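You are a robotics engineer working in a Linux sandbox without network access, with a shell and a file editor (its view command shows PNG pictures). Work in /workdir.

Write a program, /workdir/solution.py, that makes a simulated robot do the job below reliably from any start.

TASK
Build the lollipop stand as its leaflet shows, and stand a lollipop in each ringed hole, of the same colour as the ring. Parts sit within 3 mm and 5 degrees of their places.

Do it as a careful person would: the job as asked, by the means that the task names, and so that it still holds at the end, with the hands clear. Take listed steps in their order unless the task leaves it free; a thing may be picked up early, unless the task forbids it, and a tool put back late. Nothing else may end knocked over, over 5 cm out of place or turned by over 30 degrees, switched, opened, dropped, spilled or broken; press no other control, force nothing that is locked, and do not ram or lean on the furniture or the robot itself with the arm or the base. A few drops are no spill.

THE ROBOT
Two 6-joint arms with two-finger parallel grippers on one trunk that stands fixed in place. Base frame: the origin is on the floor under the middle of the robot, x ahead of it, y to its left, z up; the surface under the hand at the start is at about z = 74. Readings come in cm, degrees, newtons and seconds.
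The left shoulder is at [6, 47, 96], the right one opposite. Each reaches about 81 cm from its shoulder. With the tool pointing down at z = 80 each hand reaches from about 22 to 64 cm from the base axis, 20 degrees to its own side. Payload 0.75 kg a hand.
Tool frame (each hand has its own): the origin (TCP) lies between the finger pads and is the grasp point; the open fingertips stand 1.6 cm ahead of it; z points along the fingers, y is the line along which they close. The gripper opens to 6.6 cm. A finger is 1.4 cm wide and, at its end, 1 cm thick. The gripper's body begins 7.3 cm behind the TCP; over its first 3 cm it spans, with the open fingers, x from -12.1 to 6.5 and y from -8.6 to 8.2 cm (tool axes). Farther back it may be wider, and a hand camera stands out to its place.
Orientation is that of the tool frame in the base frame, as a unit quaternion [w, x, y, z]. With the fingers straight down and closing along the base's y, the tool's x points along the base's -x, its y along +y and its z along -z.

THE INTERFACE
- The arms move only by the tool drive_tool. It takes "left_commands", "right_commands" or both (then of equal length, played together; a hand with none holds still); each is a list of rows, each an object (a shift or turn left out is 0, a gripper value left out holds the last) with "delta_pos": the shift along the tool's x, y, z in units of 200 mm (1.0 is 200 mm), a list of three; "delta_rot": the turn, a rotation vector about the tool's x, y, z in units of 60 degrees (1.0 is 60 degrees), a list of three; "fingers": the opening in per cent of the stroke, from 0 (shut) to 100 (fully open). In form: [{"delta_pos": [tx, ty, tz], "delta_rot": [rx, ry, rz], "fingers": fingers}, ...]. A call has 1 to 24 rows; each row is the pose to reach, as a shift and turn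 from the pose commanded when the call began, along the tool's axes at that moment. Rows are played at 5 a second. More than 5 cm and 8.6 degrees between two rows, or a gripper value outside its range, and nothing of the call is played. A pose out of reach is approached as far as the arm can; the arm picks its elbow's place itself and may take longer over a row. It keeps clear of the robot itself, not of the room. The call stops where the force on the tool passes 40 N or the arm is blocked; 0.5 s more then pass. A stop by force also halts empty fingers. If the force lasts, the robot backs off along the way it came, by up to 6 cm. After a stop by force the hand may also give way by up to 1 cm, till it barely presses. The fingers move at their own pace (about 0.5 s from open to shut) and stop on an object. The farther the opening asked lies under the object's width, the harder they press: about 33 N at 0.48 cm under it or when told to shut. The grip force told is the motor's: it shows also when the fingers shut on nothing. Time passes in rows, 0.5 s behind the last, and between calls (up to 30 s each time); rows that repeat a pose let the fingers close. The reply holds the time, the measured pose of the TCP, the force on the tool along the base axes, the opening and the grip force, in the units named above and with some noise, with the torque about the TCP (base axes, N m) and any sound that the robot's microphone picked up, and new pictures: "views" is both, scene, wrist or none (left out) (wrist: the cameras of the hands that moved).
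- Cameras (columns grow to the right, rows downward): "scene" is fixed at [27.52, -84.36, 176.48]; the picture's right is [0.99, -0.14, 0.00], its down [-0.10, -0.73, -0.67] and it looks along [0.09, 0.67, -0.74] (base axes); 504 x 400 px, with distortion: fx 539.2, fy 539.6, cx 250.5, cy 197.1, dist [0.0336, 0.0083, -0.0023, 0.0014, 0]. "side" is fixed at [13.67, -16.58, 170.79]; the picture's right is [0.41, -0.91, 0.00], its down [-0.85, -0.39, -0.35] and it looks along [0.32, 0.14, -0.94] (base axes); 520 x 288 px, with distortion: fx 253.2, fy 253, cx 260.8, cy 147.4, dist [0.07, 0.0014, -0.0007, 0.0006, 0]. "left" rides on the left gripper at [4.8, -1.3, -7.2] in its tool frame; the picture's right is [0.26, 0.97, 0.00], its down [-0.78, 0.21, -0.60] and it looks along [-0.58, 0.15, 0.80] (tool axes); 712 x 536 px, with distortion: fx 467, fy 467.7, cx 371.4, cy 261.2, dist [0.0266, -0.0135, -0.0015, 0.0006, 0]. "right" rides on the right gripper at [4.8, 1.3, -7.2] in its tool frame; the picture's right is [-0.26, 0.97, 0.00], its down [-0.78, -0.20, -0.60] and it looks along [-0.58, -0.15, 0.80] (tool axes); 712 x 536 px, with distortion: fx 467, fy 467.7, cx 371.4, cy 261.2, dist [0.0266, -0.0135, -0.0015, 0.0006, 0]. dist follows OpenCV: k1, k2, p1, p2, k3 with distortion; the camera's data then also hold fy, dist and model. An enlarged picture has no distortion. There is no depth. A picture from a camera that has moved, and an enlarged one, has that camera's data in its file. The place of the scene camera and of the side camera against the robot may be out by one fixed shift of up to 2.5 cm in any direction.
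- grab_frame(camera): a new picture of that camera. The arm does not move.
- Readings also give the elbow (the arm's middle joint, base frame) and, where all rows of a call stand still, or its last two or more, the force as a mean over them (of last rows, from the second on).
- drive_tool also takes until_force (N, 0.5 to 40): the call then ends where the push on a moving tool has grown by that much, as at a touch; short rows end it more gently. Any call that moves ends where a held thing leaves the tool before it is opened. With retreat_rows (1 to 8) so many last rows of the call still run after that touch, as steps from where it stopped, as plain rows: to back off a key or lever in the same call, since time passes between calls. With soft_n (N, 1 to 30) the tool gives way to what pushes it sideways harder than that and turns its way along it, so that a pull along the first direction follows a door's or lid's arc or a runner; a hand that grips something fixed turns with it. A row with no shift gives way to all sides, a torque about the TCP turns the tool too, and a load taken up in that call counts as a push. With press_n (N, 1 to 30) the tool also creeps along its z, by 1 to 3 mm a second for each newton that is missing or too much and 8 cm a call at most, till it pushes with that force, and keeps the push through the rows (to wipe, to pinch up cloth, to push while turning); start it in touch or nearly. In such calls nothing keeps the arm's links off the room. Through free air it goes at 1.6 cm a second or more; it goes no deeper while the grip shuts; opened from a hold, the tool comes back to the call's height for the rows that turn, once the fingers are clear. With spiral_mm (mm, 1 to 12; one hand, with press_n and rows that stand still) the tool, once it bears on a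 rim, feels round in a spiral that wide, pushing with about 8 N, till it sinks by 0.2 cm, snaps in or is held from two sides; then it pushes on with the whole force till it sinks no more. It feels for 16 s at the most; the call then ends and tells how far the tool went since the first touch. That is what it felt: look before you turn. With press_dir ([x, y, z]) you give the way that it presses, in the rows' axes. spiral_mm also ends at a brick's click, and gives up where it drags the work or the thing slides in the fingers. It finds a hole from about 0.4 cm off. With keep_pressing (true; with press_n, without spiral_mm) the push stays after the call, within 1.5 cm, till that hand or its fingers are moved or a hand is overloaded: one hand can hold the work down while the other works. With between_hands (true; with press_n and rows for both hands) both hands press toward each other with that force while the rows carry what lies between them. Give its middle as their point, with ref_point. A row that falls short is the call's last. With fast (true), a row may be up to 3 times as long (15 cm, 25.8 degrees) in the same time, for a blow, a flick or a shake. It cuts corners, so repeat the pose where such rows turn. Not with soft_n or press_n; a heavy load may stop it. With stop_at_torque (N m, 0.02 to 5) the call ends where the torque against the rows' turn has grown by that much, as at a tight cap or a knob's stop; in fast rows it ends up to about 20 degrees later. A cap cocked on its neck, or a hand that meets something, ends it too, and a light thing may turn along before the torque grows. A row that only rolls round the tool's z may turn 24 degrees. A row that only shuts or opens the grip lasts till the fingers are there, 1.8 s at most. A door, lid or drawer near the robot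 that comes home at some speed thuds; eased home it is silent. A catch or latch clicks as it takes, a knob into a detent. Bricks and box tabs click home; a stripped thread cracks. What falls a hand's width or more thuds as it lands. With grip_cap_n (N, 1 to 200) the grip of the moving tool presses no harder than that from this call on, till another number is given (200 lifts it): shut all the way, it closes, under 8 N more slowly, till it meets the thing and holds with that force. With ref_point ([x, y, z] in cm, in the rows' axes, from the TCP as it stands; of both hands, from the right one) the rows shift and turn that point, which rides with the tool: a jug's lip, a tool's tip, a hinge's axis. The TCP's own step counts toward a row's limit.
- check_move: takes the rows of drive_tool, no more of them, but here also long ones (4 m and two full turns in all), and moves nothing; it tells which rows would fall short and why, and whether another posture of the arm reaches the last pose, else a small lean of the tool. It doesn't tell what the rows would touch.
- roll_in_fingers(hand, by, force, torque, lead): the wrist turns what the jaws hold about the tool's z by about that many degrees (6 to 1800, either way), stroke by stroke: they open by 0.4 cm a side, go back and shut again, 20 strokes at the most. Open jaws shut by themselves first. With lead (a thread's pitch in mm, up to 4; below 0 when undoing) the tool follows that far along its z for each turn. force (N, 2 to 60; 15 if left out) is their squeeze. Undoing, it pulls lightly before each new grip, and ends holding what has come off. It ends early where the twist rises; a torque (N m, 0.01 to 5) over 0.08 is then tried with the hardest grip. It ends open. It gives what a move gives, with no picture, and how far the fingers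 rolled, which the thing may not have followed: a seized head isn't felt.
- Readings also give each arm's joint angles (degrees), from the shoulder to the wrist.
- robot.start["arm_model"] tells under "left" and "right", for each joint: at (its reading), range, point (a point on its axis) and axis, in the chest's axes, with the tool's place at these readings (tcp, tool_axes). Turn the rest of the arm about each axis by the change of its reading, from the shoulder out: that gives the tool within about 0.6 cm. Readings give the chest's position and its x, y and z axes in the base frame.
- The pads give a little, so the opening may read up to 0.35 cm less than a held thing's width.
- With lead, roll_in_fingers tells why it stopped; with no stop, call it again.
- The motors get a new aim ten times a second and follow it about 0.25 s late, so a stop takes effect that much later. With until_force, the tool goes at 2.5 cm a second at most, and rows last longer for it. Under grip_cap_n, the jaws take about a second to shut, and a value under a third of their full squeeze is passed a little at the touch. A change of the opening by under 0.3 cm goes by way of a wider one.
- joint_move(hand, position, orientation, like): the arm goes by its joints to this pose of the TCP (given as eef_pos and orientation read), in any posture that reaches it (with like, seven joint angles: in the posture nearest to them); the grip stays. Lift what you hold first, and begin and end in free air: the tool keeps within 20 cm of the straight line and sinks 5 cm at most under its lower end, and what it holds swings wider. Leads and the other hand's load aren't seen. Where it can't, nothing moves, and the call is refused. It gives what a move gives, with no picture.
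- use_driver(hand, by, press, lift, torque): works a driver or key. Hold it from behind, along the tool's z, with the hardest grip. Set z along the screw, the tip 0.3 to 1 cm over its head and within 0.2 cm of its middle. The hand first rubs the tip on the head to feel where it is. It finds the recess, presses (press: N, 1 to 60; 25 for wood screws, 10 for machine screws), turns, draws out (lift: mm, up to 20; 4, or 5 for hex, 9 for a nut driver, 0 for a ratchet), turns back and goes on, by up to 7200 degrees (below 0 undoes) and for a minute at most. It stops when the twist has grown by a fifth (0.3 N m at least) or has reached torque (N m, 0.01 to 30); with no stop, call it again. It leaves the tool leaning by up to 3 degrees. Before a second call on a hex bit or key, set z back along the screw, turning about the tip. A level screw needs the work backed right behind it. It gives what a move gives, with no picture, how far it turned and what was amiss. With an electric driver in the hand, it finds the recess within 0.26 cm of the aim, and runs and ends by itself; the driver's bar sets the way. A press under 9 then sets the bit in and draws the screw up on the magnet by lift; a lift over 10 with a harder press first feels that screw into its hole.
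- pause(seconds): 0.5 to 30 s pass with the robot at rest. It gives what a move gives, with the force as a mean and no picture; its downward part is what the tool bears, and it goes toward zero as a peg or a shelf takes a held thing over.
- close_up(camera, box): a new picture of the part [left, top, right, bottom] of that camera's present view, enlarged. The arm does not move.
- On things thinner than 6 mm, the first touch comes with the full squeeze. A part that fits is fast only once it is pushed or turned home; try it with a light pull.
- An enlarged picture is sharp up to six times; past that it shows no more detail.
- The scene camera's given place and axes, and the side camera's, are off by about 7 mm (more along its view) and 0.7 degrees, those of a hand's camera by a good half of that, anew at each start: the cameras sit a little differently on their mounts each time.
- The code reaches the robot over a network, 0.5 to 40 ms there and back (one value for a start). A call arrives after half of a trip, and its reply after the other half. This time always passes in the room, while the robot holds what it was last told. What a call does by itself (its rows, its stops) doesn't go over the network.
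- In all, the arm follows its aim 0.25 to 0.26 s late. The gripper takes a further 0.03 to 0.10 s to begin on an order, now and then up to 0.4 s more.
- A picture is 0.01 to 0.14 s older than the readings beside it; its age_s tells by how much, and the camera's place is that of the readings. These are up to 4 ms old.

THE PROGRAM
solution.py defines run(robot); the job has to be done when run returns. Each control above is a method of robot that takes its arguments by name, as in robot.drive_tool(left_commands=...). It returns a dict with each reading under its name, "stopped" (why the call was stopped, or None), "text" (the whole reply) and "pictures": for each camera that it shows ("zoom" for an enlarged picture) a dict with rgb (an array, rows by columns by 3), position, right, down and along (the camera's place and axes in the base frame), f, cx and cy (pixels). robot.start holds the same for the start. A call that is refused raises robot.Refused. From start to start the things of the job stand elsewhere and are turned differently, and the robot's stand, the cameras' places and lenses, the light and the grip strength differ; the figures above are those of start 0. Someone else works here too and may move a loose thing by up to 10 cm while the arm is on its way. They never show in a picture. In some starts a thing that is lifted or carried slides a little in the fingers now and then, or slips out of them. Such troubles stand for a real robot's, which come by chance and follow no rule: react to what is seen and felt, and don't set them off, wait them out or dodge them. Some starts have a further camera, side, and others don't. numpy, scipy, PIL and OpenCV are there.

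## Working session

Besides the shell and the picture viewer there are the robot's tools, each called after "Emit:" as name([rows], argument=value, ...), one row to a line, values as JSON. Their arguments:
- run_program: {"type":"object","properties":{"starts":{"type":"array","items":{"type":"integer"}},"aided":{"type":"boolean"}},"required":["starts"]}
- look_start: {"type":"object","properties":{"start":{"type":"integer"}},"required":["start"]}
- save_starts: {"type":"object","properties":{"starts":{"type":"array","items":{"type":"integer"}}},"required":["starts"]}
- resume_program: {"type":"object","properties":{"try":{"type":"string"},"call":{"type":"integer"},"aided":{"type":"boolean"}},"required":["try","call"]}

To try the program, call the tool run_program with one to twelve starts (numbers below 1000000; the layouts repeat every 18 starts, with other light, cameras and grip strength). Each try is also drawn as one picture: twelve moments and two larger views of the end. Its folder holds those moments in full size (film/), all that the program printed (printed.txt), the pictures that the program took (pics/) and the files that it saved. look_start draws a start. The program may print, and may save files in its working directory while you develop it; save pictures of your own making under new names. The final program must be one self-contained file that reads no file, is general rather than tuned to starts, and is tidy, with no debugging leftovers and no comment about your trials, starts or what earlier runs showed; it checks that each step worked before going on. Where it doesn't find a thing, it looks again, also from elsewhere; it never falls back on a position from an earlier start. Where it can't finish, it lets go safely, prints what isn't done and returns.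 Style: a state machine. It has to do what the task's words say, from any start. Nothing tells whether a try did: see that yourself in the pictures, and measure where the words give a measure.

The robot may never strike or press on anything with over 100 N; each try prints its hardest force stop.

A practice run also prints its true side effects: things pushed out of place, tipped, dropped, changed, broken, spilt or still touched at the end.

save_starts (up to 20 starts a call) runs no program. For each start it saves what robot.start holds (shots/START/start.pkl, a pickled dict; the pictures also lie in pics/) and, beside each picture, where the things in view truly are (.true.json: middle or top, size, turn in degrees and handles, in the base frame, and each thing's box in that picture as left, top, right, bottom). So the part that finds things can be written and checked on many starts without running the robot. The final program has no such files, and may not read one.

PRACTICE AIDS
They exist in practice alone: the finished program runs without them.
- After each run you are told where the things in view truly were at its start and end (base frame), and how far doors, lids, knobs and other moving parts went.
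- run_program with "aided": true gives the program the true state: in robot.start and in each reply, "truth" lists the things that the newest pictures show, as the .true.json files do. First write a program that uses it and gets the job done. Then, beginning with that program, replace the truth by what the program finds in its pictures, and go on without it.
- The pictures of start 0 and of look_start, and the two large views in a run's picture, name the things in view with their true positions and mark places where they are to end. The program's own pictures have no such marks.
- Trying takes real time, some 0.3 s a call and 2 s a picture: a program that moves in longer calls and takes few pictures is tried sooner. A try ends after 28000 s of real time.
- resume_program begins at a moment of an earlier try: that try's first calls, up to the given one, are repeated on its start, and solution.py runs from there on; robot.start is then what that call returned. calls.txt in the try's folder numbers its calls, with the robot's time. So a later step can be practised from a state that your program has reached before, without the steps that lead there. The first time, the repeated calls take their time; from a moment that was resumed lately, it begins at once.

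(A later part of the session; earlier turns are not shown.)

```bash
cd /workdir; cat src/f_arm.py; cat dev/hook.py dev/build.sh dev/resume.py dev/stop2.py dev/prop.py
```

```text
# ---------------------------------------------------------------- an arm

APPROACH, LIFT = 5.0, 4.0
FREE_PACE, CARRYING_PACE = (4.2, 7.5), (2.0, 6.0)  # the tool's shift and turn in a row
NO_LOAD = np.zeros((0, 4))
# joint travel that surely gets a joint through its friction, and how far a moving joint trails its command
JOINT_SLACK = np.array([0.8, 1.4, 1.2, 1.0, 0.9, 1.0])
JOINT_TRAIL = np.array([0.22, 0.5, 0.5, 0.25, 0.35, 0.45])
# how far each joint gives way, in degrees for a newton metre, and the weights it bears at elbow, wrist and tool
JOINT_GIVE = np.array([1.0, 0.25, 0.25, 1.0, 1.2, 2.0])
WEIGHTS = np.array([6.6, 5.1, 1.7])
# how far the joints' zeros, the arm's mounting and the camera's mounting may be out
ERROR_SPREAD = np.r_[[3.0] * 6, 0.4, 0.4, 0.01, [0.4] * 3, [0.4] * 3, [0.4] * 3]


class Setback(Exception):
    """A step did not work."""


class Arm:
    """One arm with its gripper and camera. Joint angles are as read; poses are the calibrated, true ones."""

    def __init__(self, robot, name):
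        start = robot.start
        self.robot, self.name, self.other = robot, name, None
        self.side = 1 if name == 'left' else -1
        self.geometry = start['arm_model'][name], np.array(start['chest position'])
        self.nominal = Chain(*self.geometry)
        self.take(start)
        self.command, self.in_step = self.read, False
        self.told_camera = inv(self.nominal.tool(self.read)) @ told_pose(self.picture)
        self.calibrate(np.zeros(len(ERROR_SPREAD)))
        self.gains = white_balance(self.picture['rgb'])
        self.lens = View(self.picture, np.eye(4), self.gains, self.camera, FULL_GAP)
        self.trail, self.lead, self.sense = np.zeros((2, 6)), np.zeros(6), np.ones(6)
        self.load = NO_LOAD

    def calibrate(self, errors):
        self.errors = errors
        self.chain = Chain(*self.geometry, errors[:12])
        self.camera = from_twist(errors[12:]) @ self.told_camera

    def take(self, reply):
        w, x, y, z = reply[self.name + '_orientation']
        told = pose(Rotation.from_quat([x, y, z, w]).as_matrix(), reply[self.name + '_eef_pos'])
        self.read = self.nominal.joints(told)
        self.gap, self.posture = reply[self.name + '_finger_gap'], reply[self.name + '_joint angles']
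        self.force = np.array(reply[self.name + '_wrist_force'])
        self.picture = reply['pictures'].get(self.name) if reply.get('pictures') else None

    @property
    def tool(self):
        return self.chain.tool(self.read)

    def view(self):
        if self.picture is None:
            self.picture = self.robot.grab_frame(camera=self.name)['pictures'][self.name]
        view = View(self.picture, self.tool @ self.camera, self.gains, self.camera, self.gap)
        view.arm, view.joints, self.picture = self.name, self.read, None
        return view

    # -- what it can reach

    def strain(self, q):
        """How awkward a posture is: 0 at ease, infinite beyond what the arm does well."""
        room = np.minimum(q - self.chain.low, self.chain.high - q).min(-1)
        elbow, wrist = q[..., 2] - self.chain.bend, q[..., 4]
        margins = np.stack([(room - 2) / 18, (elbow - 20) / 35, (wrist - 12) / 20, (108 - wrist) / 15], -1)
        strain = np.sum(np.maximum(1 - margins, 0) ** 2, -1)
        return np.where(np.all(margins > 0, -1), strain, np.inf)

    def spheres(self, q, gap=None, load=None):
        """Centres and radii of spheres that fill the arm and what it holds."""
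        elbow, wrist, T = self.chain.links(q)
        hand = np.vstack([hand_spheres(self.gap if gap is None else gap), self.load if load is None else load])
        links = [wrist + t * (elbow - wrist) for t in (0.15, 0.3, 0.45, 0.6, 0.8, 1.0)]
        links += [elbow + t * (self.chain.shoulder - elbow) for t in (0.2, 0.4, 0.6)]
        centres = np.concatenate([apply(T, hand[:, :3]), np.stack(links, -2)], -2)
        return centres, np.r_[hand[:, 3], [4.5] * len(links)]

    def solid(self, q=None):
        """The arm as an obstacle to the other one."""
        return Cloud(*self.spheres(self.read if q is None else q))

    def rate(self, poses, solids, gap=None, load=None):
        """Joint angles, strain and clearance for tool poses."""
        q = self.chain.joints(poses)
        strain = self.strain(q)
        room = np.full(strain.shape, -np.inf)
        within = np.isfinite(strain)
        if within.any():
            room[within] = clearance(*self.spheres(q[within], gap, load), solids)
        return q, strain, room

    def access(self, poses, solids, gap, least=0.1):
        """The cost of using tool poses, coming along the fingers and going straight up; infinite where it can't."""
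        costs = np.zeros(poses.shape[:-2])
        for weight, back, up in ((1, 0, 0), (0.3, APPROACH, 0), (0.3, 0, LIFT), (0.1, APPROACH / 2, 0)):
            left = np.isfinite(costs)
            _, strain, room = self.rate(shift(z=up) @ poses[left] @ shift(z=-back), solids, gap, NO_LOAD)
            costs[left] += weight * np.where(room > least, strain + 2 * np.clip(1 - room, 0, 1) ** 2, np.inf)
        return costs

    def cheapest(self, poses, costs, solids, gap):
        """The least sum of the given cost and that of access, and the index of the pose that has it."""
        bounds = (costs + self.strain(self.chain.joints(poses))).ravel()
        order, best = np.argsort(bounds), (np.inf, 0)
        for first in range(0, min(len(order), 6000), 150):
            batch = order[first:first + 150]
            if not bounds[batch[0]] < best[0]:
                break
            sums = costs.ravel()[batch] + self.access(poses.reshape(-1, 4, 4)[batch], solids, gap)
            best = min(best, (sums.min(), batch[np.argmin(sums)]))
        return best[0], np.unravel_index(best[1], costs.shape)

    # -- moving

    def order_for(self, q):
        """The tool pose to command so that the joints, sagging under the arm's weight, come to rest at q."""
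        elbow, wrist, T = self.nominal.links(q[..., None, :] + 0.01 * np.eye(7, 6))
        energy = np.stack([elbow[..., 2], wrist[..., 2], T[..., 2, 3]], -1) @ WEIGHTS / 100
        return self.nominal.tool(q + JOINT_GIVE * (energy[..., :6] - energy[..., 6:]) / math.radians(0.01))

    def divide(self, path, pace=FREE_PACE):
        """The joint path after its first point, cut into pieces short enough for a row."""
        pieces, (step, turn) = [], pace
        for a, b in zip(path, path[1:]):
            count = 1
            while True:
                T = self.nominal.tool(np.linspace(a, b, count + 1))
                twists = to_twist(inv(T[:-1]) @ T[1:])
                excess = max(norm(twists[:, :3]).max() / turn, norm(twists[:, 3:]).max() / step,
                             np.abs(b - a).max() / count / 12)
                if excess <= 1:
                    break
                count = math.ceil(count * excess)
            pieces.extend(np.linspace(a, b, count + 1)[1:])
        return np.array(pieces)

    def play(self, path, gap=None, look=False):
        """Commands the joints along a path; a stop on the way is a setback."""
        steps = self.divide([self.command, *path])
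        for first in range(0, len(steps), 24):
            part = steps[first:first + 24]
            twists = to_twist(inv(self.order_for(self.command)) @ self.order_for(part))
            rows = [{'delta_pos': (x[3:] / 20).tolist(), 'delta_rot': (x[:3] / 60).tolist()} for x in twists]
            if gap is not None:
                rows[0]['fingers'] = float(np.clip(100 * gap / FULL_GAP, 0, 100))
            views = 'wrist' if look and first + 24 >= len(steps) else 'none'
            reply = self.call(self.robot.drive_tool, **{self.name + '_commands': rows}, views=views)
            stopped = reply['stopped'] or (np.abs(part[-1] - self.read).max() > 12 and 'it fell short')
            self.command = part[-1]
            if stopped or 'out of reach' in reply['text']:
                self.command, self.in_step = self.read, False
            if stopped:
                raise Setback(f'the {self.name} arm stopped ({stopped})')

    def call(self, control, **arguments):
        try:
            reply = control(**arguments)
        except self.robot.Refused as refusal:
            raise Setback(f'a move of the {self.name} arm was refused ({refusal})') from None
        self.take(reply)
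        self.other.take(reply)
        return reply

    def set_gap(self, gap):
        self.play([self.command] * 2, gap)

    def get_in_step(self):
        """At first and after a stop the commanded pose is uncertain; a joint move sets it anew."""
        T = self.order_for(self.read)
        x, y, z, w = Rotation.from_matrix(T[:3, :3]).as_quat()
        self.command = self.read
        self.call(self.robot.joint_move, hand=self.name, position=T[:3, 3].tolist(), orientation=[w, x, y, z],
                  like=list(self.posture))
        self.in_step = True

    def route(self, goal, solids, gap):
        """A joint path to the goal that keeps clear of the solids, lifting the hand on the way where needed."""
        def tightness(path):
            """By how much a path lacks the room that is wished for; infinite if it would touch something."""
            q = np.vstack([path[0], self.divide(path, CARRYING_PACE)])
            centres, radii = self.spheres(q, gap)
            room = clearance(centres, radii, solids)
            way = np.r_[0, np.cumsum(norm(np.diff(centres[:, 0], axis=0)))]
            wished = np.minimum(np.minimum(room[0] + 0.15 * way, room[-1] + 0.15 * (way[-1] - way)) - 0.4, 2.5)
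            within = np.all((q[1:] > self.chain.low + 1) & (q[1:] < self.chain.high - 1)) and q[1:, 4].min() > 8
            return np.max(wished - room) if within and np.all(room > np.minimum(wished, 0.3)) else np.inf

        def lifted(q, height):
            raised = self.chain.joints(shift(z=height) @ self.chain.tool(q))
            near = np.isfinite(self.strain(raised)) and np.abs(raised - q).max() < 60
            return raised if near else q + height * np.array([0, -1.3, 0.4, 0, 0, 0])

        def paths():
            yield [goal]
            for a, b in sorted(itertools.product((0, 4, 9, 16, 25), repeat=2), key=sum)[1:]:
                yield [lifted(self.command, a), lifted(goal, b), goal]
            for _ in range(150):
                a, b = lifted(self.command, chance.uniform(0, 20)), lifted(goal, chance.uniform(0, 20))
                yield [a, (a + b) / 2 + chance.normal([0, -20, 10, 0, 0, 0], [15, 12, 15, 20, 10, 30]), b, goal]

        chance, tried = np.random.default_rng(0), []
        for path in paths():
            tried.append((tightness([self.command, *path]), path))
            if tried[-1][0] <= 0:
                break
        lack, path = min(tried, key=lambda entry: entry[0])
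        if not np.isfinite(lack):
            raise Setback(f'the {self.name} arm has no clear way')
        return path

    def travel(self, goal, solids, gap=None, look=False):
        """Goes to a posture through free air, gently if it carries something, and eases off at the end."""
        pace = CARRYING_PACE if len(self.load) else FREE_PACE
        steps = self.divide([self.command, *self.route(goal, solids, max(self.gap, gap or 0))], pace)
        last = steps[-1] - (steps[-2] if len(steps) > 1 else self.command)
        self.play([*steps[:-1], *(steps[-1] - last * share for share in (0.35, 0.1, 0))], gap, look)
        if not self.in_step:
            self.get_in_step()
            self.play([goal] * 2, look=look)

    def joints(self, T):
        q = self.chain.joints(T)
        if not np.all((q > self.chain.low + 1) & (q < self.chain.high - 1)) or q[..., 4].min() < 6:
            raise Setback(f'a pose is out of the reach of the {self.name} arm')
        return q

    def slide(self, T, look=False):
        """Moves the tool along a straight line; the joints' friction is allowed for, but nothing is corrected."""
        count = max(2, math.ceil(norm(T[:3, 3] - self.tool[:3, 3])))
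        q = self.joints(np.array([blend(self.tool, T, t) for t in np.linspace(0, 1, count + 1)]))
        if np.abs(np.diff(q, axis=0)).max() > 40:
            raise Setback(f'the wrist of the {self.name} arm would flip')
        lead = JOINT_TRAIL * np.clip((q[-1] - q[0]) / 0.5, -1, 1)
        self.play([*(q[1:] + lead), q[-1] + lead], look=look)

    def arrive(self, T, back, learn=0.7, look=False):
        """Comes onto a pose from a little way back with every joint in motion, and learns how they trail.

        Returns whether it is in free air there; if not, it stops pressing on what it touches.
        """
        goal = self.joints(T)
        way = self.joints(pose(p=back) @ T) - goal
        self.sense = np.where(np.abs(way) > 0.2, np.sign(way), self.sense)
        side = (self.sense > 0).astype(int), np.arange(6)
        self.lead = self.trail[side] - self.sense * JOINT_TRAIL
        shares = np.array([(1, 1), (1, 1), (1, 1), (0.9, 0.5), (0.6, 0.2), (0.3, 0.07), (0.1, 0.02), (0, 0)])
        self.play(goal + self.lead + shares @ [way, self.sense * JOINT_SLACK], look=look)
        is_free, miss = norm(self.force) < 12, norm(self.tool[:3, 3] - T[:3, 3])
        if not is_free:
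            self.play([self.read] * 2, look=look)
        if miss > 1.2:
            raise Setback(f'something holds up the {self.name} hand')
        step = learn * is_free * np.clip(goal - self.read, -0.7, 0.7)
        self.trail[side] = np.clip(self.trail[side] + step, -1.5, 1.5)
        return is_free

    def glide(self, T):
        """Goes on slowly from an arrival to a pose nearby."""
        way = self.joints(T) - self.read
        trail = np.where(way > 0, self.trail[0], self.trail[1]) + JOINT_TRAIL * np.sign(way)
        lead = self.lead + np.minimum(np.abs(way) / 0.3, 1) * (trail - self.lead)
        self.play(self.read + lead + way * np.linspace(0, 1, 10)[:, None])

    def bear(self, T, forces, point):
        """Goes on from an arrival to a pose, and there bears on a point with one force after another."""
        goal = self.joints(T)
        moved = apply(self.chain.tool(goal + 0.01 * np.eye(6)) @ inv(T), [point])[:, 0] - point
        torques = np.asarray(forces, float) @ moved.T / math.radians(0.01) / 100
        self.play(goal + self.lead + JOINT_GIVE * torques)

    def pictures(self, poses, points):
        """For each tool pose and point, whether it is in the picture beside the open fingers."""
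        return self.lens.sample(self.lens.pixels(apply(inv(poses @ self.camera), points)))[1]

    def share_shown(self, poses, points, solids):
        """For each tool pose, the share of the points that its picture would show past the solids."""
        return np.mean(is_in_sight((poses @ self.camera)[:, :3, 3], points, solids) & self.pictures(poses, points), 1)

    def viewpoints(self, target, distance, leans, rolls=(0, 180)):
        """Tool poses from which the camera looks at the target."""
        ahead = heading(target - self.chain.shoulder)
        R = tool_axes(*grid(ahead + np.arange(-75, 76, 15), leans, rolls))
        sight = self.camera[:3, :3] @ unit([0, -0.12, 1])
        return pose(R, target - R @ (self.camera[:3, 3] + distance * sight))


# ================================================================ development hook
import pickle, time, traceback, os, sys
np.set_printoptions(precision=2, suppress=True, linewidth=220)
import builtins
_LOG = open('log.txt', 'w'); _TAIL = []
def print(*a):
    builtins.print(*a, file=_LOG, flush=True); s = ' '.join(map(str, a)); _TAIL.append(s[:170])
    if s.startswith(('Setback', 'EXC', 'Not in', 'The stand', 'real')): builtins.print('[%d %.0fs]' % (DEV['calls'] + DEV['base_calls'], DEV['last']['clock']), s)
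DEV = dict(calls=0, pics={}, views=[], log=[], t0=time.time(), last=None)
class Tap:
    def __init__(self, robot):
        self._robot = robot; self.Refused = robot.Refused; self.start = robot.start
        self._note(self.start)
    def _note(self, r):
        if 'clock' in r: DEV['last'] = r
        if r.get('truth'): DEV['truth'] = r['truth']
        for c, p in (r.get('pictures') or {}).items():
            p['id'] = (c, DEV['pics'].get(c, 0)); DEV['pics'][c] = p['id'][1] + 1
    def __getattr__(self, name):
        f = getattr(self._robot, name)
        def call(**kw):
            r = f(**kw); DEV['calls'] += 1; self._note(r)
            DEV['log'].append((DEV['calls'], name, kw, {k: v for k, v in r.items() if k not in ('pictures', 'text')}))
            for k in r:
                if 'reach' in k or k == 'heard' or 'short' in k: print('  !!', DEV['calls'] + DEV['base_calls'], k, r[k])
            return r
        return call
_view_init = View.__init__
def _init(self, picture, at, gains=None, mount=None, gap=None):
    _view_init(self, picture, at, gains, mount, gap)
    self.id, self.gains, self.call, self.mount, self.gap = picture.get('id'), gains, DEV['calls'], mount, gap
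    DEV['views'].append(self)
    for v in DEV['views'][:-4]:
        if not getattr(v, 'kept', 0) and sys.getrefcount(v) < 5: v.rgb = v.clear = v.tint = None
View.__init__ = _init
def _dump():
    pickle.dump([dict(id=v.id, at=v.at, gains=v.gains, mount=v.mount, gap=v.gap, arm=v.arm, joints=v.joints, call=v.call) for v in DEV['views']], open('views.pkl', 'wb'))
    pickle.dump(DEV['log'], open('log.pkl', 'wb'))
_run = run
def run(robot):
    try:
        (dev_run if 'dev_run' in globals() else _run)(Tap(robot))
    except Exception:
        print('EXCEPTION', ''.join(traceback.format_exc().splitlines(True)[-5:]))
    finally:
        _dump(); builtins.print('filled', sum(s.part is not None for s in DEV['job'].bench.seats)); print('real %.0f s, cpu %.0f s' % (time.time() - DEV['t0'], time.process_time()))

import io, base64, zlib
class _P(pickle.Pickler):
    def persistent_id(self, o):
        if isinstance(o, Tap): return ('robot',)
        if isinstance(o, View): return ('none',)
        if isinstance(o, dict) and o and all(isinstance(v, tuple) and len(v) == 2 and getattr(v[1], 'ndim', 0) == 3 for v in o.values()): return ('none',)
        if o is NOT_FOUND: return ('class', 'NOT_FOUND')
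        if isinstance(o, type) and globals().get(o.__name__) is o: return ('class', o.__name__)
        if o is NO_MOVE: return ('class', 'NO_MOVE')
        if isinstance(o, dict) and 'rgb' in o: return ('none',)
class _U(pickle.Unpickler):
    def persistent_load(self, p):
        return self.robot if p[0] == 'robot' else globals()[p[1]] if p[0] == 'class' else None
def _thaw(data, robot):
    u = _U(io.BytesIO(zlib.decompress(data))); u.robot = robot
    return u.load()
def _freeze(job, name):
    f = io.BytesIO(); _P(f).dump((job, name)); return zlib.compress(f.getvalue())
DEV['states'] = []; DEV['fits'] = []; DEV['base_calls'] = 0
def _wrap_state(name):
    f = getattr(Job, name)
    def state(self):
        DEV['job'] = self
        m = self.move; k = DEV['calls'] + DEV['base_calls']
        DEV['states'].append((k, name, _freeze(self, name)))
        print('[%d %.0fs] %s' % (k, DEV['last']['clock'], name), (m.part.name, m.arm.name, round(float(m.cost), 1), 'seat' if m.seat else m.goal[:2, 3], m.action + str(np.round(m.sweep, 1)) if m.action != 'grasp' else 'h%d' % m.part.holds.index(m.hold)) if name == 'approach' else '')
        if DEV.get('halt') or DEV.get('stop') and DEV['stop'](self, name): DEV['halt'] = 1; return None
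        out = f(self)
        if name == 'find_parts': print('   ', '; '.join('%s %s' % (p.name.split()[0], 'MISSING' if p.pose is None else p.pose[:3, 3].round(1)) for p in self.bench.parts if self.bench.is_loose(p)))
        return out
    state.__name__ = name
    setattr(Job, name, state)
for _n in 'find_base calibrate_arms survey find_parts choose approach nudge straighten set_upright grasp carry hand_over lay_down line_up insert release check recover regain inspect finish'.split():
    if hasattr(Job, _n): _wrap_state(_n)
def _logged(f):
    def g(outline, views, guess, *a, **k):
        DEV['depth'] = DEV.get('depth', 0) + 1
        try: F = f(outline, views, guess, *a, **k)
        finally: DEV['depth'] -= 1
        if not DEV['depth'] and DEV['states'] and DEV['states'][-1][1] not in ('find_base', 'calibrate_arms', 'find_parts', 'survey'):
            o = getattr(outline, '__self__', None)
            if o is None: o = dict(zip(outline.__code__.co_freevars, (c.cell_contents for c in outline.__closure__))).get('part')
            DEV['fits'].append(dict(call=DEV['calls'] + DEV['base_calls'], state=DEV['states'][-1][1], kind=type(o).__name__, name=getattr(o, 'name', '?'), views=[(v.id, v.at) for v in views], guess=guess, pose=F.pose, counts=F.counts))
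            d = to_twist(inv(guess) @ F.pose)
            if DEV.get('loud', 1): print('     fit%d' % (len(DEV['fits']) - 1), getattr(o, 'name', '?'), 'turn', d[:3].round(1), 'move', F.pose[:3, 3] - guess[:3, 3], ' '.join('%s %d/%d' % (n, c[2], c[1]) for n, c in sorted(F.counts.items()) if c[1]))
        return F
    return g
fit_outline = _logged(fit_outline)
for _c in (Part, Lollipop):
    _c.refit = (lambda f: lambda self, *a: _logged(lambda o, *b: f(self, *b))(self.outline, *a))(_c.refit)
Bench.sight = (lambda f: lambda self, seat, part, at, views: _logged(lambda o, *b: f(self, seat, part, at, views))(part.outline, views, at))(Bench.sight)
dev_print = print
def dev_note(job, what):
    m = job.move; a = m.arm; r = DEV['last']; d = to_twist(inv(m.goal) @ a.tool @ job.aim)
    print('    ', what, 'off', job.offsets().ravel(), 'turn', (m.goal[:3, :3] @ d[:3]).round(1), 'F', r[a.name + '_wrist_force'], 'dq', a.command - a.read, 'gap', a.gap)
_play = Arm.play
def _play_logged(self, path, *a, **k):
    try: return _play(self, path, *a, **k)
    finally: DEV['log'][-1][3]['cmd'] = (self.name, self.command, self.read)
Arm.play = _play_logged
_dump0 = _dump
def _dump():
    _dump0(); pickle.dump(DEV['states'], open('states.pkl', 'wb')); pickle.dump(DEV['fits'], open('fits.pkl', 'wb'))
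def dev_print(*a):
    if a[0].strip() != '?': print(*a)
#!/bin/sh
# usage: build.sh [final | extra files]
cd /workdir
if [ "$1" = final ]; then cat src/*.py | grep -v '^ *dev_\(print\|note\)(' > solution.py; else cat src/*.py dev/hook.py "$@" > solution.py; fi
python3 -m py_compile solution.py
"""usage: resume.py RUN:CALL[:state] ... [extra dev files]: builds solution.py so that it goes on from those moments"""
import sys,pickle,base64,subprocess,glob
extra=[a for a in sys.argv[1:] if a.endswith('.py')]; L=[]
for a in sys.argv[1:]:
    if a in extra: continue
    run,call,*name=a.split(':'); call=int(call)
    S=[s for s in pickle.load(open(f'/workdir/runs/{run}/states.pkl','rb')) if s[0]==call and (not name or name[0]==s[1])][0]
    L.append((call,base64.b64encode(S[2]))); print('resumes at',run,S[:2])
open('/workdir/dev/_resume.py','w').write(f'''
def dev_run(robot):
    def miss(item):
        job = item[1][0]
        return sum(norm(a.nominal.tool(a.read)[:3, 3] - robot.start[a.name + '_eef_pos']) for a in job.arms)
    DEV['base_calls'], (job, name) = min([(c, _thaw(base64.b64decode(d), robot)) for c, d in {L!r}], key=miss)
    for a in job.arms:
        a.lens = View(robot.grab_frame(camera=a.name)['pictures'][a.name], np.eye(4), a.gains, a.camera, FULL_GAP)
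    if 'dev_fix' in globals(): dev_fix(job)
    job.work(getattr(job, name))
''')
subprocess.run(['/workdir/dev/build.sh','dev/_resume.py',*extra])

def _stop(job, name):
    DEV['rec'] = DEV.get('rec', 0) + (name == 'recover')
    return DEV['rec'] >= 9
DEV['stop'] = _stop

def dev_fix(job):
    m = job.move; a = m.arm
    head, az, el = PROP
    goals = pose(rz(az) @ ry(-90 - el), head) @ pose(rz(np.arange(0, 360, 5)))
    tools = goals @ inv(m.held)
    solids = [ROBOT_BODY, table_top(-0.4)] + [s for p in job.bench.parts if p.pose is not None for s in p.solids()]
    c = a.access(tools, solids, m.hold.release) + 3 * np.abs(tools[:, 2, 1]) + 3 * tools[:, 2, 2]
    T = tools[np.argmin(c)]; print('prop', c.min(), T[:3, 2], -goals[0, :3, 2])
    a.travel(a.joints(shift(z=7) @ T), job.obstacles(a)); a.slide(shift(z=1.5) @ T); a.arrive(T, 1.5 * UP)
    a.load = NO_LOAD; a.set_gap(m.hold.release); a.glide(a.tool @ shift(z=-2)); a.slide(a.tool @ shift(z=-4))
    job.move, job.views = None, []
    job.carry = job.survey
def _stop(job, name):
    DEV['rec'] = DEV.get('rec', 0) + (name == 'recover')
    return DEV['rec'] >= 4 or name == 'choose' and job.move is not None and 'orange' in job.move.part.name and job.move.action == 'grasp'
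DEV['stop'] = _stop
```

```bash
cd /workdir; grep -n "class " src/e_parts.py; sed -n '/^class Lollipop/,/^class [A-Z]/p' src/e_parts.py; sed -n '/^class Seat/,/^class [A-Z]/p' src/*.py; sed -n '/^class Hold/,/^class [A-Z]/p' src/*.py
```

```text
42:class Hold:
68:class Part:
141:class Board(Part):
170:class Base(Board):
176:class Shelf(Board):
205:class Rod(Part):
213:class Post(Rod):
240:class Sign(Part):
281:class Lollipop(Rod):
class Lollipop(Rod):
    """Its frame lies in the middle of the head, z pointing away from the stick."""
    radius, stick_radius, neck, length = 1.36, 0.19, 2.6, 7.5
    blocks = (((0, 0), (0, 0), (0, 0), 1.35), ((0, 0), (0, 0), (-7.3, -2), 0.25))
    depth, drop, resting, pushes = 1.45, 0.3, pose(ry(-81.2), 1.35 * UP), ((0, 0), (0, 1))
    holds = [Hold([(0, 0, 0)], 2.64, 4.3, 0, 42), Hold([(0, 0, 0)], 2.64, 3.3, 1.5, 42),
             Hold([(0, 0, 0)], 2.64, 3.3, 2.5, 50, 0.9, (0, -12, 12), False),
             Hold([(0, 0, z) for z in (-3.3, -4.4, -5.5)], 0.38, 1.4, 2.5, 4, 1.1, (0, -8, 8, -16, 16), False),
             Hold([(0, 0, z) for z in (-3.8, -5.2)], 0.38, 2.6, 4, 46, 1.1, (0, -10, 10), False)]

    def __init__(self, colour):
        super().__init__(colour + ' lollipop')
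        self.colour = colour

    def grip_cost(self, held):
        """The hand's own camera has to see the tip, between the fingers and past the head."""
        angle, skew = pitch(-held[:, :3, 2]), np.abs(held[:, 1, 2])
        is_tip_shown = (angle > 58) & (angle < 100) & (skew < 0.2)
        return np.where(is_tip_shown, ((angle - 74) / 16) ** 2 + (skew / 0.15) ** 2, np.inf)

    def settled(self, helds, hold):
        """Pads that shut on the stick turn it square."""
        if hold.width > 1:
            return helds
        along = unit(helds[..., :3, 2] * [1, 0, 1])
        across = np.broadcast_to((0, 1, 0), along.shape)
        point = inv(helds)[..., 2, :] @ (0, 0, hold.depth, 1)
        R = np.stack([np.cross(across, along), across, along], -1)
        return pose(R, hold.depth * UP - along * point[..., None])

    def rolled(self, way):
        """Its pose after its head is pushed along the table; the tip trails."""
        stick = -self.length * self.pose[:3, 2]
        return pose(rz(heading(stick - way) - heading(stick)) @ self.pose[:3, :3], self.pose[:3, 3] + way)

    def nudges(self):
        for azimuth, sweep in itertools.product(range(0, 360, 15), (1.5, 2.3, 3.5)):
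            yield ROLLING, self.pose[None, :3, 3], azimuth, sweep, self.rolled((sweep - 0.5) * rz(azimuth)[:, 0])

    def sink(self, solids):
        """Lets the stick of a lying lollipop come down until it meets the table or one of the solids."""
        head, stick = self.pose[:3, 3], -self.pose[:3, 2]
        for angle in np.arange(angle_between(stick, -UP), 45, -0.5):
            lower = pose(rz(heading(stick)) @ ry(-angle), head)
            points = apply(lower, np.outer(np.linspace(-2, -self.length, 20), UP))
            if points[-1, 2] < TABLE + self.stick_radius or clearance(points, 0, solids) <= 0:
                break
            self.pose = lower

    def head_outline(self, eye):
        share = min(self.radius ** 2 / (eye @ eye), 0.9)
        return [arc_edge('head', self.colour, eye * share, self.radius * math.sqrt(1 - share), 48,
                         turn_onto(UP, unit(eye)))]

    def outline(self, eye):
        head = self.head_outline(eye)[0]
        stick = rod_edges('stick', 'plain', eye, self.stick_radius, -self.length, -self.neck - 0.2, 20,
                          {-self.length: 'tip'})
        return [head.without(head.points[:, 2] < -0.8 * self.radius),
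                *(edge.without(self.is_covered(eye, edge.points)) for edge in stick)]

    def is_covered(self, eye, points):
        """Whether the head or the wrapper's neck lies on the lines of sight to the points."""
        behind_head = norm(np.cross(unit(points - eye), eye)) < self.radius + 0.05
        return behind_head | passes_rod(eye, points, 0.5, -self.neck, -1)

    def stick_evidence(self, views, head, directions, margin):
        """How well the pictures show a coloured neck, and a stick, that go from the head in each direction."""
        steps = np.r_[1.8, 2.2, np.linspace(3.0, 7.0, 9), [self.length] * 3]
        beyond = np.r_[np.zeros(12), margin, 2 * margin]
        weights = np.array([[1, 1] + [0] * 12, [0, 0] + [1] * 9 + [2, -2, -1]]).T
        total, count = np.array([0.5, 0]), np.array([1, 3])
        for view in views:
            eye = view.at[:3, 3]
            points = head + directions[:, None] * steps[:, None]
            across = unit(np.cross(directions, head - eye))[:, None]
            points += np.cross(unit(points - eye), across) * beyond[:, None]
            (middle, seen), *sides = (view.colours_at(points + k * margin * across) for k in (0, -1, 1))
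            evidence = np.clip(np.minimum(*(stands_out(middle, side, 'plain') for side, _ in sides)), 0, 1)
            evidence[:, :2] = likeness(*hue_saturation(middle[:, :2]), self.colour)
            seen &= norm(np.cross(unit(points - eye), head - eye)) > self.radius + 0.1
            total = total + (evidence * seen) @ weights
            count = count + seen @ np.maximum(weights, 0)
        return (total / count).T

    def refit(self, views, guess, covariance, hinge):
        """Fits the head, then the stick. On the table the stick keeps its slope, which one view does not tell."""
        asides = np.stack(grid((0, -1.3, 1.3), (0, -1.3, 1.3), [0]), -1) @ views[0].at[:3, :3].T
        fits = (fit_outline(self.head_outline, views, guess, covariance, (28, 16, 9, 5, 3), start=start)
                for start in pose(p=asides) @ guess)
        fit = max(fits, key=Fit.matched)
        if self.is_standing():
            return fit
        head, stick, play = fit.pose[:3, 3], -guess[:3, 2], 8 if self.pose is None else 0
        across = unit(np.cross(hinge[:3, 2], stick))
        swing, sway = grid(np.arange(-36, 36.1, 0.75), np.arange(-play, play + 0.1, 0.5))
        directions = (rz(swing) @ ry(sway))[..., 0] @ np.array([stick, across, np.cross(stick, across)])
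        scores = self.stick_evidence(views, head, directions, 0.33)[1] - (swing / 120) ** 2 - (sway / 25) ** 2
        guess = pose(turn_onto(stick, directions[np.argmax(scores)]) @ guess[:3, :3], head)
        covariance = doubt((0.1 + play / 4, 0.1 + play / 4, 2), 0.04, pose(guess[:3, :3].T @ hinge[:3, :3]))
        whole = fit_outline(self.outline, views, guess, covariance, (5, 4, 3))
        return whole if self.is_located(whole) else fit

    def is_seen(self, fit, least_share=0.45):
        return fit.matched('head') > 12 and max(fit.share('head'), fit.share('stick')) > least_share

    def is_located(self, fit):
        return self.is_seen(fit) and (self.is_standing() or fit.matched('stick') >= 12)
class Seat:
    """A place on a board, the points where the part goes in, the parts that may go there, and the one that is there."""
    name: str
    board: Board
    place: np.ndarray
    mouths: list
    takers: list
    part: Part = None

    def entries(self):
        return apply(self.board.pose, self.mouths)

    def offsets(self, at, home):
        """How far a part is from its home, at each point where it goes in."""
        return apply(at @ inv(home), self.entries()) - self.entries()


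@dataclass
class Take:
class Hold:
    """A way to hold a part."""
    points: list  # where the pads may take it
    width: float
    opening: float
    cost: float = 0.0
    skew: float = 3.5  # how far the closing line may be from square
    depth: float = PAD  # how far ahead of the tool's origin the point lies
    banks: tuple = (0,)  # how the closing line may slope
    for_seat: bool = True
    across: tuple = (1, 0, 0)  # the closing line on a part with flat faces
    dip: float = 0.0  # how far the fingers then go on, to bear on what lies before them

    @property
    def release(self):
        return self.width + 1.1

    def is_filled(self, gap):
        return max(self.width - 0.6, 0.08) < gap < self.width + 0.4


# the fingers that nudge a part: shut beside it, shut and bearing on it, or open about a lollipop's head
PUSHING = Hold([], 0.0, 0.0, banks=(0, -12, 12, -24, 24))
DRAGGING, ROLLING = Hold([], 0.0, 0.0, dip=1.6), Hold([], 2.64, 3.0)


class Part:
```

```bash
cd /workdir; diff dev/src_041_upright/k_job.py dev/src_047/k_job.py | head -150; grep -n "pink\|purple\|blue" runs/066_start231/log.txt | head -60; ls runs/066_start231
```

```text
5c5
< MOST_EFFORT, MOST_LOOKS, MOST_TRIES, MOST_INSPECTIONS = 60, 3, 4, 14
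---
> MOST_EFFORT, MOST_LOOKS, MOST_TRIES, MOST_LEAN = 60, 3, 4, 2.6
33,35c33,34
<         self.views, self.looks = [], 0
<         self.inspections, self.leaning, self.pushes = 0, [], 0
<         self.move, self.aim, self.postures, self.tries = None, None, [], 0
---
>         self.views, self.looks, self.leans = [], 0, []
>         self.move, self.aim, self.before, self.postures, self.tries = None, None, None, [], 0
96c95
<         """Two views of the stand, from which its place is brought up to date."""
---
>         """Two views of the stand, which bring its place up to date. If the base's rings are covered, its rim tells."""
103,104c102,103
<         finds = (fit.pose for view in views if (fit := find_board(base, view, known[2, 3])))
<         for guess in itertools.chain([known], finds):
---
> 
>         def fit_near(guess):
106,111c105,112
<             fit = fit_outline(bench.bare_outline(base, base.pose), views, base.pose, covariance, (20, 12, 8, 4, 3))
<             if base.is_seen(fit):
<                 bench.move_stand(base, fit.pose)
<                 return views
<         bench.move_stand(base, known)
<         raise Setback('the base is not where it was')
---
>             return fit_outline(bench.bare_outline(base, base.pose), views, base.pose, covariance, (20, 12, 8, 4, 3))
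> 
>         finds = (fit.pose for view in views if (fit := find_board(base, view, known[2, 3])))
>         fit = next(filter(base.is_seen, map(fit_near, itertools.chain([known], finds))), None) or fit_near(known)
>         if fit.matched('rim') <= 20 or fit.share('rim') <= 0.4:
>             raise Setback('the base is not where it was')
>         bench.move_stand(base, fit.pose)
>         return views
222c223,224
<             last = fit_outline(part.outline, [arm.view()], part.pose, doubt(1, 0.15), (12, 8, 5, 4))
---
>             self.before = arm.view()
>             last = fit_outline(part.outline, [self.before], part.pose, doubt(1, 0.15), (12, 8, 5, 4))
261,276d262
<     def grip(self):
<         move = self.move
<         self.close_in()
<         move.arm.set_gap(0)
<         dev_print('     gap', move.arm.gap)
<         if not move.hold.is_filled(move.arm.gap):
<             raise Setback(f'the fingers missed the {move.part.name}')
< 
<     def set_upright(self):
<         """Takes a leaning lollipop by its head and turns it upright where it stands."""
<         self.grip()
<         self.aim = self.move.held
<         self.move.arm.glide(self.move.goal @ inv(self.aim))
<         dev_note(self, 'upright')
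<         return self.release
< 
280c266,271
<         self.grip()
---
>         part.pose = start = part.eased()
>         tool = self.close_in()
>         arm.set_gap(0)
>         dev_print('     gap', arm.gap)
>         if not move.hold.is_filled(arm.gap):
>             raise Setback(f'the fingers missed the {part.name}')
286c277,282
<             self.measure_held(arm.view(), (2, 4, 2), (0.3, 0.1, 0.3))
---
>             view, is_from_holder = arm.view(), isinstance(part, (Post, Sign)) and abs(start[2, 2]) > 0.9
>             if is_from_holder and has_holder_risen(self.before, view, start[:3, 3]):
>                 arm.load = NO_LOAD
>                 arm.slide(tool)
>                 raise Setback(f'the {part.name} is jammed in its holder')
>             self.measure_held(view, (2, 4, 2), (0.3, 0.1, 0.3))
456,457d451
<         if move.seat in self.bench.shallow_seats:
<             self.rock()
464,475d457
<     def rock(self):
<         """Tips a lollipop to and fro between the loose fingers, which leaves it nearly upright against the rim."""
<         move = self.move
<         arm, tool = move.arm, move.goal @ inv(self.aim)
<         outward = move.seat.board.pose[:3, 1] * (1 if move.seat.place[1, 3] > 0 else -1)
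<         way = unit(tool[:3, 1] * [1, 1, 0]) * np.sign(tool[:3, 1] @ outward)
<         tool[2, 3] = arm.tool[2, 3]
<         arm.set_gap(move.hold.width + 0.3)
<         for distance in (-0.6, 0.42):
<             arm.glide(pose(p=distance * way) @ tool)
<             dev_print('     rocked', way[:2], distance, (arm.tool - tool)[:3, 3])
< 
532,533c514
<         """Looks the finished stand over from both sides, and sees to what leans too far."""
<         bench, self.views = self.bench, []
---
>         self.views = []
537,538c518,519
<         seen = {part: part.pose for part in bench.parts} | bench.check_seats(self.views)
<         if bench.filled() < len(bench.seats):
---
>         self.bench.check_seats(self.views)
>         if self.bench.filled() < len(self.bench.seats):
540,550c521,526
<         self.inspections += 1
<         seats = [seat for seat in bench.shallow_seats if angle_between(seen[seat.part][:3, 2], UP) > Lollipop.most_lean]
<         self.leaning, moves = [seat.part for seat in seats], (bench.righting(seat, seen[seat.part]) for seat in seats)
<         lean = 90 - angle_between(seen[bench.sign][:3, 2], bench.shelf.pose[:3, 0])
<         dev_print('>>   lean %.1f' % lean, *('(%.2f %.2f|%.1f)' % (*(inv(bench.home(s)) @ seen[s.part])[:2, 3], angle_between(seen[s.part][:3, 2], UP)) for s in bench.seats[4:]))
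<         if abs(lean) > min(Sign.most_lean, 1.9 + 0.15 * self.inspections):
<             self.pushes += np.sign(lean)
<             self.leaning.append(bench.sign)
<             moves = itertools.chain([bench.straightening(lean + 0.3 * self.pushes)], moves)
<         if self.inspections < MOST_INSPECTIONS:
<             self.move = next((move for move in moves if move < NO_MOVE), None)
---
>         self.leans.append(self.bench.lean(self.views))
>         dev_print('     lean', self.leans)
>         if abs(self.leans[-1]) < min(MOST_LEAN, 1.9 + 0.15 * len(self.leans)) or len(self.leans) > 2 * MOST_TRIES:
>             return None
>         move = self.bench.straightening(self.leans[-1] + 0.3 * np.sum(np.sign(self.leans)))
>         self.move = move if move < NO_MOVE else None
568,569c544,545
<         for part in self.leaning:
<             print(f'The {part.name} still leans.')
---
>         if self.leans and abs(self.leans[-1]) >= MOST_LEAN:
>             print(f'The sign still leans by {abs(self.leans[-1]):.0f} degrees.')
6:    shelf [ 34.1 -18.8  75.9]; sign [ 53.3 -31.1  76.4]; post [ 44.9 -35.9  79.6]; post [ 43.8 -29.   79.6]; pink [31.7 23.4 75.4]; blue [31.7 -1.7 75.3]; purple [55.4 24.4 75.4]; orange [27.5 20.8 75.4]; green [67.  20.3 75.4]; yellow [60.  -9.4 75.4]; red [44.  22.7 75.4]; brown [43.1  9.9 81.8]
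86:     fit28 shelf turn [ 0.  -0.1  0. ] move [ 0.   -0.01 -0.02] blue 36/36 pink 36/36 purple 36/36 rim 83/83
87:     fit29 shelf turn [0.1 0.1 0. ] move [-0.   -0.03 -0.04] blue 2/36 pink 0/36 purple 0/36 rim 84/84
88:     fit30 shelf turn [-0.  -0.1 -0.1] move [-0.01  0.03  0.01] blue 36/36 pink 36/36 purple 3/3 rim 64/64
92:     fit31 shelf turn [-0.6 -0.9 -0. ] move [ 0.01  0.   -0.07] blue 31/31 pink 36/36 purple 11/11 rim 26/35
93:     fit32 shelf turn [ 0.4  0.2 -0. ] move [-0.09  0.01 -0.04] blue 2/36 pink 0/7 purple 0/36 rim 28/37
96:     fit33 shelf turn [0.1 0.2 0.1] move [ 0.    0.   -0.02] blue 31/31 pink 36/36 purple 11/11 rim 18/35
97:     fit34 shelf turn [0.  0.  0.1] move [ 0.07 -0.    0.04] blue 2/36 pink 0/5 purple 0/36 rim 21/36
100:     fit37 shelf turn [0.3 0.5 0. ] move [-0.04 -0.05  0.05] blue 53/72 pink 46/72 purple 72/72 rim 108/172
101:     fit38 shelf turn [-0.3 -0.3  0.3] move [-0.06 -0.01  0.07] blue 3/72 pink 0/72 purple 0/72 rim 108/171
109:     fit40 shelf turn [-0.3  0.2  0.2] move [ 0.01  0.02 -0.03] blue 18/36 pink 4/36 purple 36/36 rim 45/80
115:     fit43 shelf turn [-0.1 -0.2 -0. ] move [-0.   -0.04  0.03] blue 72/72 pink 72/72 purple 36/36 rim 102/141
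128:     fit48 shelf turn [-0.  0. -0.] move [-0.01 -0.06  0.1 ] blue 36/36 pink 36/36 purple 36/36 rim 61/100
129:     fit49 shelf turn [-0.  -0.1 -0. ] move [-0.05 -0.04 -0.01] blue 36/36 pink 36/36 purple 36/36 rim 59/100
136:     fit51 shelf turn [-0.  -0.  -0.1] move [0.01 0.04 0.05] blue 36/36 pink 36/36 purple 36/36 rim 55/100
141:     fit53 shelf turn [-0. -0. -0.] move [-0.03 -0.02  0.03] blue 36/36 pink 36/36 purple 36/36 rim 55/71
142:     fit54 shelf turn [0. 0. 0.] move [0.01 0.01 0.02] pink 10/10 purple 9/9 rim 10/33
146:[156 381s] approach ('pink lollipop', 'left', 8.6, array([32.17, -7.46]), 'h0')
147:     fit56 pink lollipop turn [0.1 0.  0.1] move [-0.06  0.05  0.15] head 34/48 stick 36/38 tip 0/6
148:     fit57 pink lollipop turn [-0.4  1.2 -0. ] move [-0.03  0.02  0.07] head 37/48 stick 38/38 tip 6/6
156:[169 411s] approach ('pink lollipop', 'right', 0.5, 'seat', 'h0')
157:     fit58 pink lollipop turn [-0.4  0.   0.1] move [-0.56 -1.14  0.12] head 34/48 stick 38/38 tip 0/6
158:     fit59 pink lollipop turn [ 0.   1.3 -0. ] move [-0.01  0.01  0.12] head 35/48 stick 38/38 tip 4/6
162:     fit60 pink lollipop turn [0.6 0.5 0. ] move [-0.01 -0.    0.  ] head 23/30 stick 32/32 tip 6/6
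165:     fit61 pink lollipop turn [-0.3  0.1 -0. ] move [ 0.04  0.02 -0.01] head 21/28 stick 31/32 tip 6/6
166:     fit62 shelf turn [-0.  -0.   0.1] move [ 0.02 -0.05  0.04] pink 33/36 rim 12/13
173:     fit63 pink lollipop turn [ 0. -0.  0.] move [0. 0. 0.] 
176:     fit64 shelf turn [ 0. -0. -0.] move [-0.   -0.    0.07] blue 12/13 pink 32/32 rim 18/18
177:     fit65 pink lollipop turn [ 1.  -0.2  0. ] move [0.02 0.1  0.19] head 39/48 stick 24/30
178:     home? pink lollipop [-0.   -0.    0.19] 1.0228021586546452
180:[186 452s] approach ('blue lollipop', 'right', 0.5, 'seat', 'h0')
181:     fit66 blue lollipop turn [-0.2  0.  -0.1] move [-0.01 -0.06  0.03] head 31/48 stick 38/38 tip 6/6
182:     fit67 blue lollipop turn [0.1 0.6 0. ] move [ 0.04  0.02 -0.03] head 32/48 stick 38/38 tip 6/6
186:     fit68 blue lollipop turn [-0.2  0.2  0. ] move [-0.07  0.02 -0.08] head 23/30 stick 27/32 tip 6/6
189:     fit69 blue lollipop turn [ 0.1 -1.5  0. ] move [-0.11 -0.04  0.31] head 20/31 stick 31/32 tip 6/6
190:     fit70 shelf turn [ 0.  -0.   0.1] move [0.03 0.04 0.  ] blue 33/36 rim 13/13
197:     fit71 blue lollipop turn [ 0. -0. -0.] move [0. 0. 0.] 
200:     fit72 shelf turn [ 0. -0. -0.] move [-0.03 -0.03  0.03] blue 32/32 purple 13/13 rim 15/15
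201:     fit73 blue lollipop turn [ 1.6 -2.4 -0. ] move [0.29 0.19 0.03] head 36/48 stick 25/30
202:     home? blue lollipop [0.03 0.02 0.04] 2.917612061863687
204:[202 485s] approach ('purple lollipop', 'left', 0.6, 'seat', 'h0')
205:     fit74 purple lollipop turn [0.  0.  0.1] move [-0.05  0.05  0.01] head 37/48 stick 38/38 tip 6/6
206:     fit75 purple lollipop turn [ 0.1  0.5 -0. ] move [ 0.02 -0.   -0.02] head 37/48 stick 38/38 tip 6/6
210:     fit76 purple lollipop turn [ 0.1  0.7 -0. ] move [ 0.02 -0.01 -0.27] head 23/31 stick 32/34 tip 6/6
213:     fit77 purple lollipop turn [-0.2 -1.4 -0. ] move [-0.07  0.04  0.26] head 20/34 stick 36/36 tip 6/6
214:     fit78 shelf turn [ 0.  -0.  -0.2] move [-0.04 -0.    0.02] purple 32/36 rim 14/15
221:     fit79 purple lollipop turn [ 0. -0. -0.] move [0. 0. 0.] 
224:     fit80 shelf turn [-0. -0.  0.] move [-0.    0.    0.05] blue 12/12 purple 32/32 rim 17/18
225:     fit81 purple lollipop turn [-0.3  2.5  0. ] move [-0.3   0.06 -0.01] head 34/48 stick 23/30
226:     home? purple lollipop [-0.03  0.04 -0.01] 2.5556905692485405
336:     fit120 purple lollipop turn [-0.5 -2.4 -0. ] move [-0.38  0.08  0.04] head 149/184 stick 90/120
337:     home? purple lollipop [-0.13  0.03  0.04] 2.4161016876680947
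338:     fit121 blue lollipop turn [-2.8  3.1 -0. ] move [0.27 0.35 0.05] head 147/176 stick 108/118
339:     home? blue lollipop [-0.06  0.06  0.06] 4.16280476504838
340:     fit122 pink lollipop turn [-2.5  3.7 -0. ] move [0.35 0.3  0.02] head 153/172 stick 95/118
341:     home? pink lollipop [-0.04  0.04  0.04] 4.441013313313368
calls.txt
film
film.png
fits.pkl
log.pkl
log.txt
pics
printed.txt
solution.py
states.pkl
views.pkl
```

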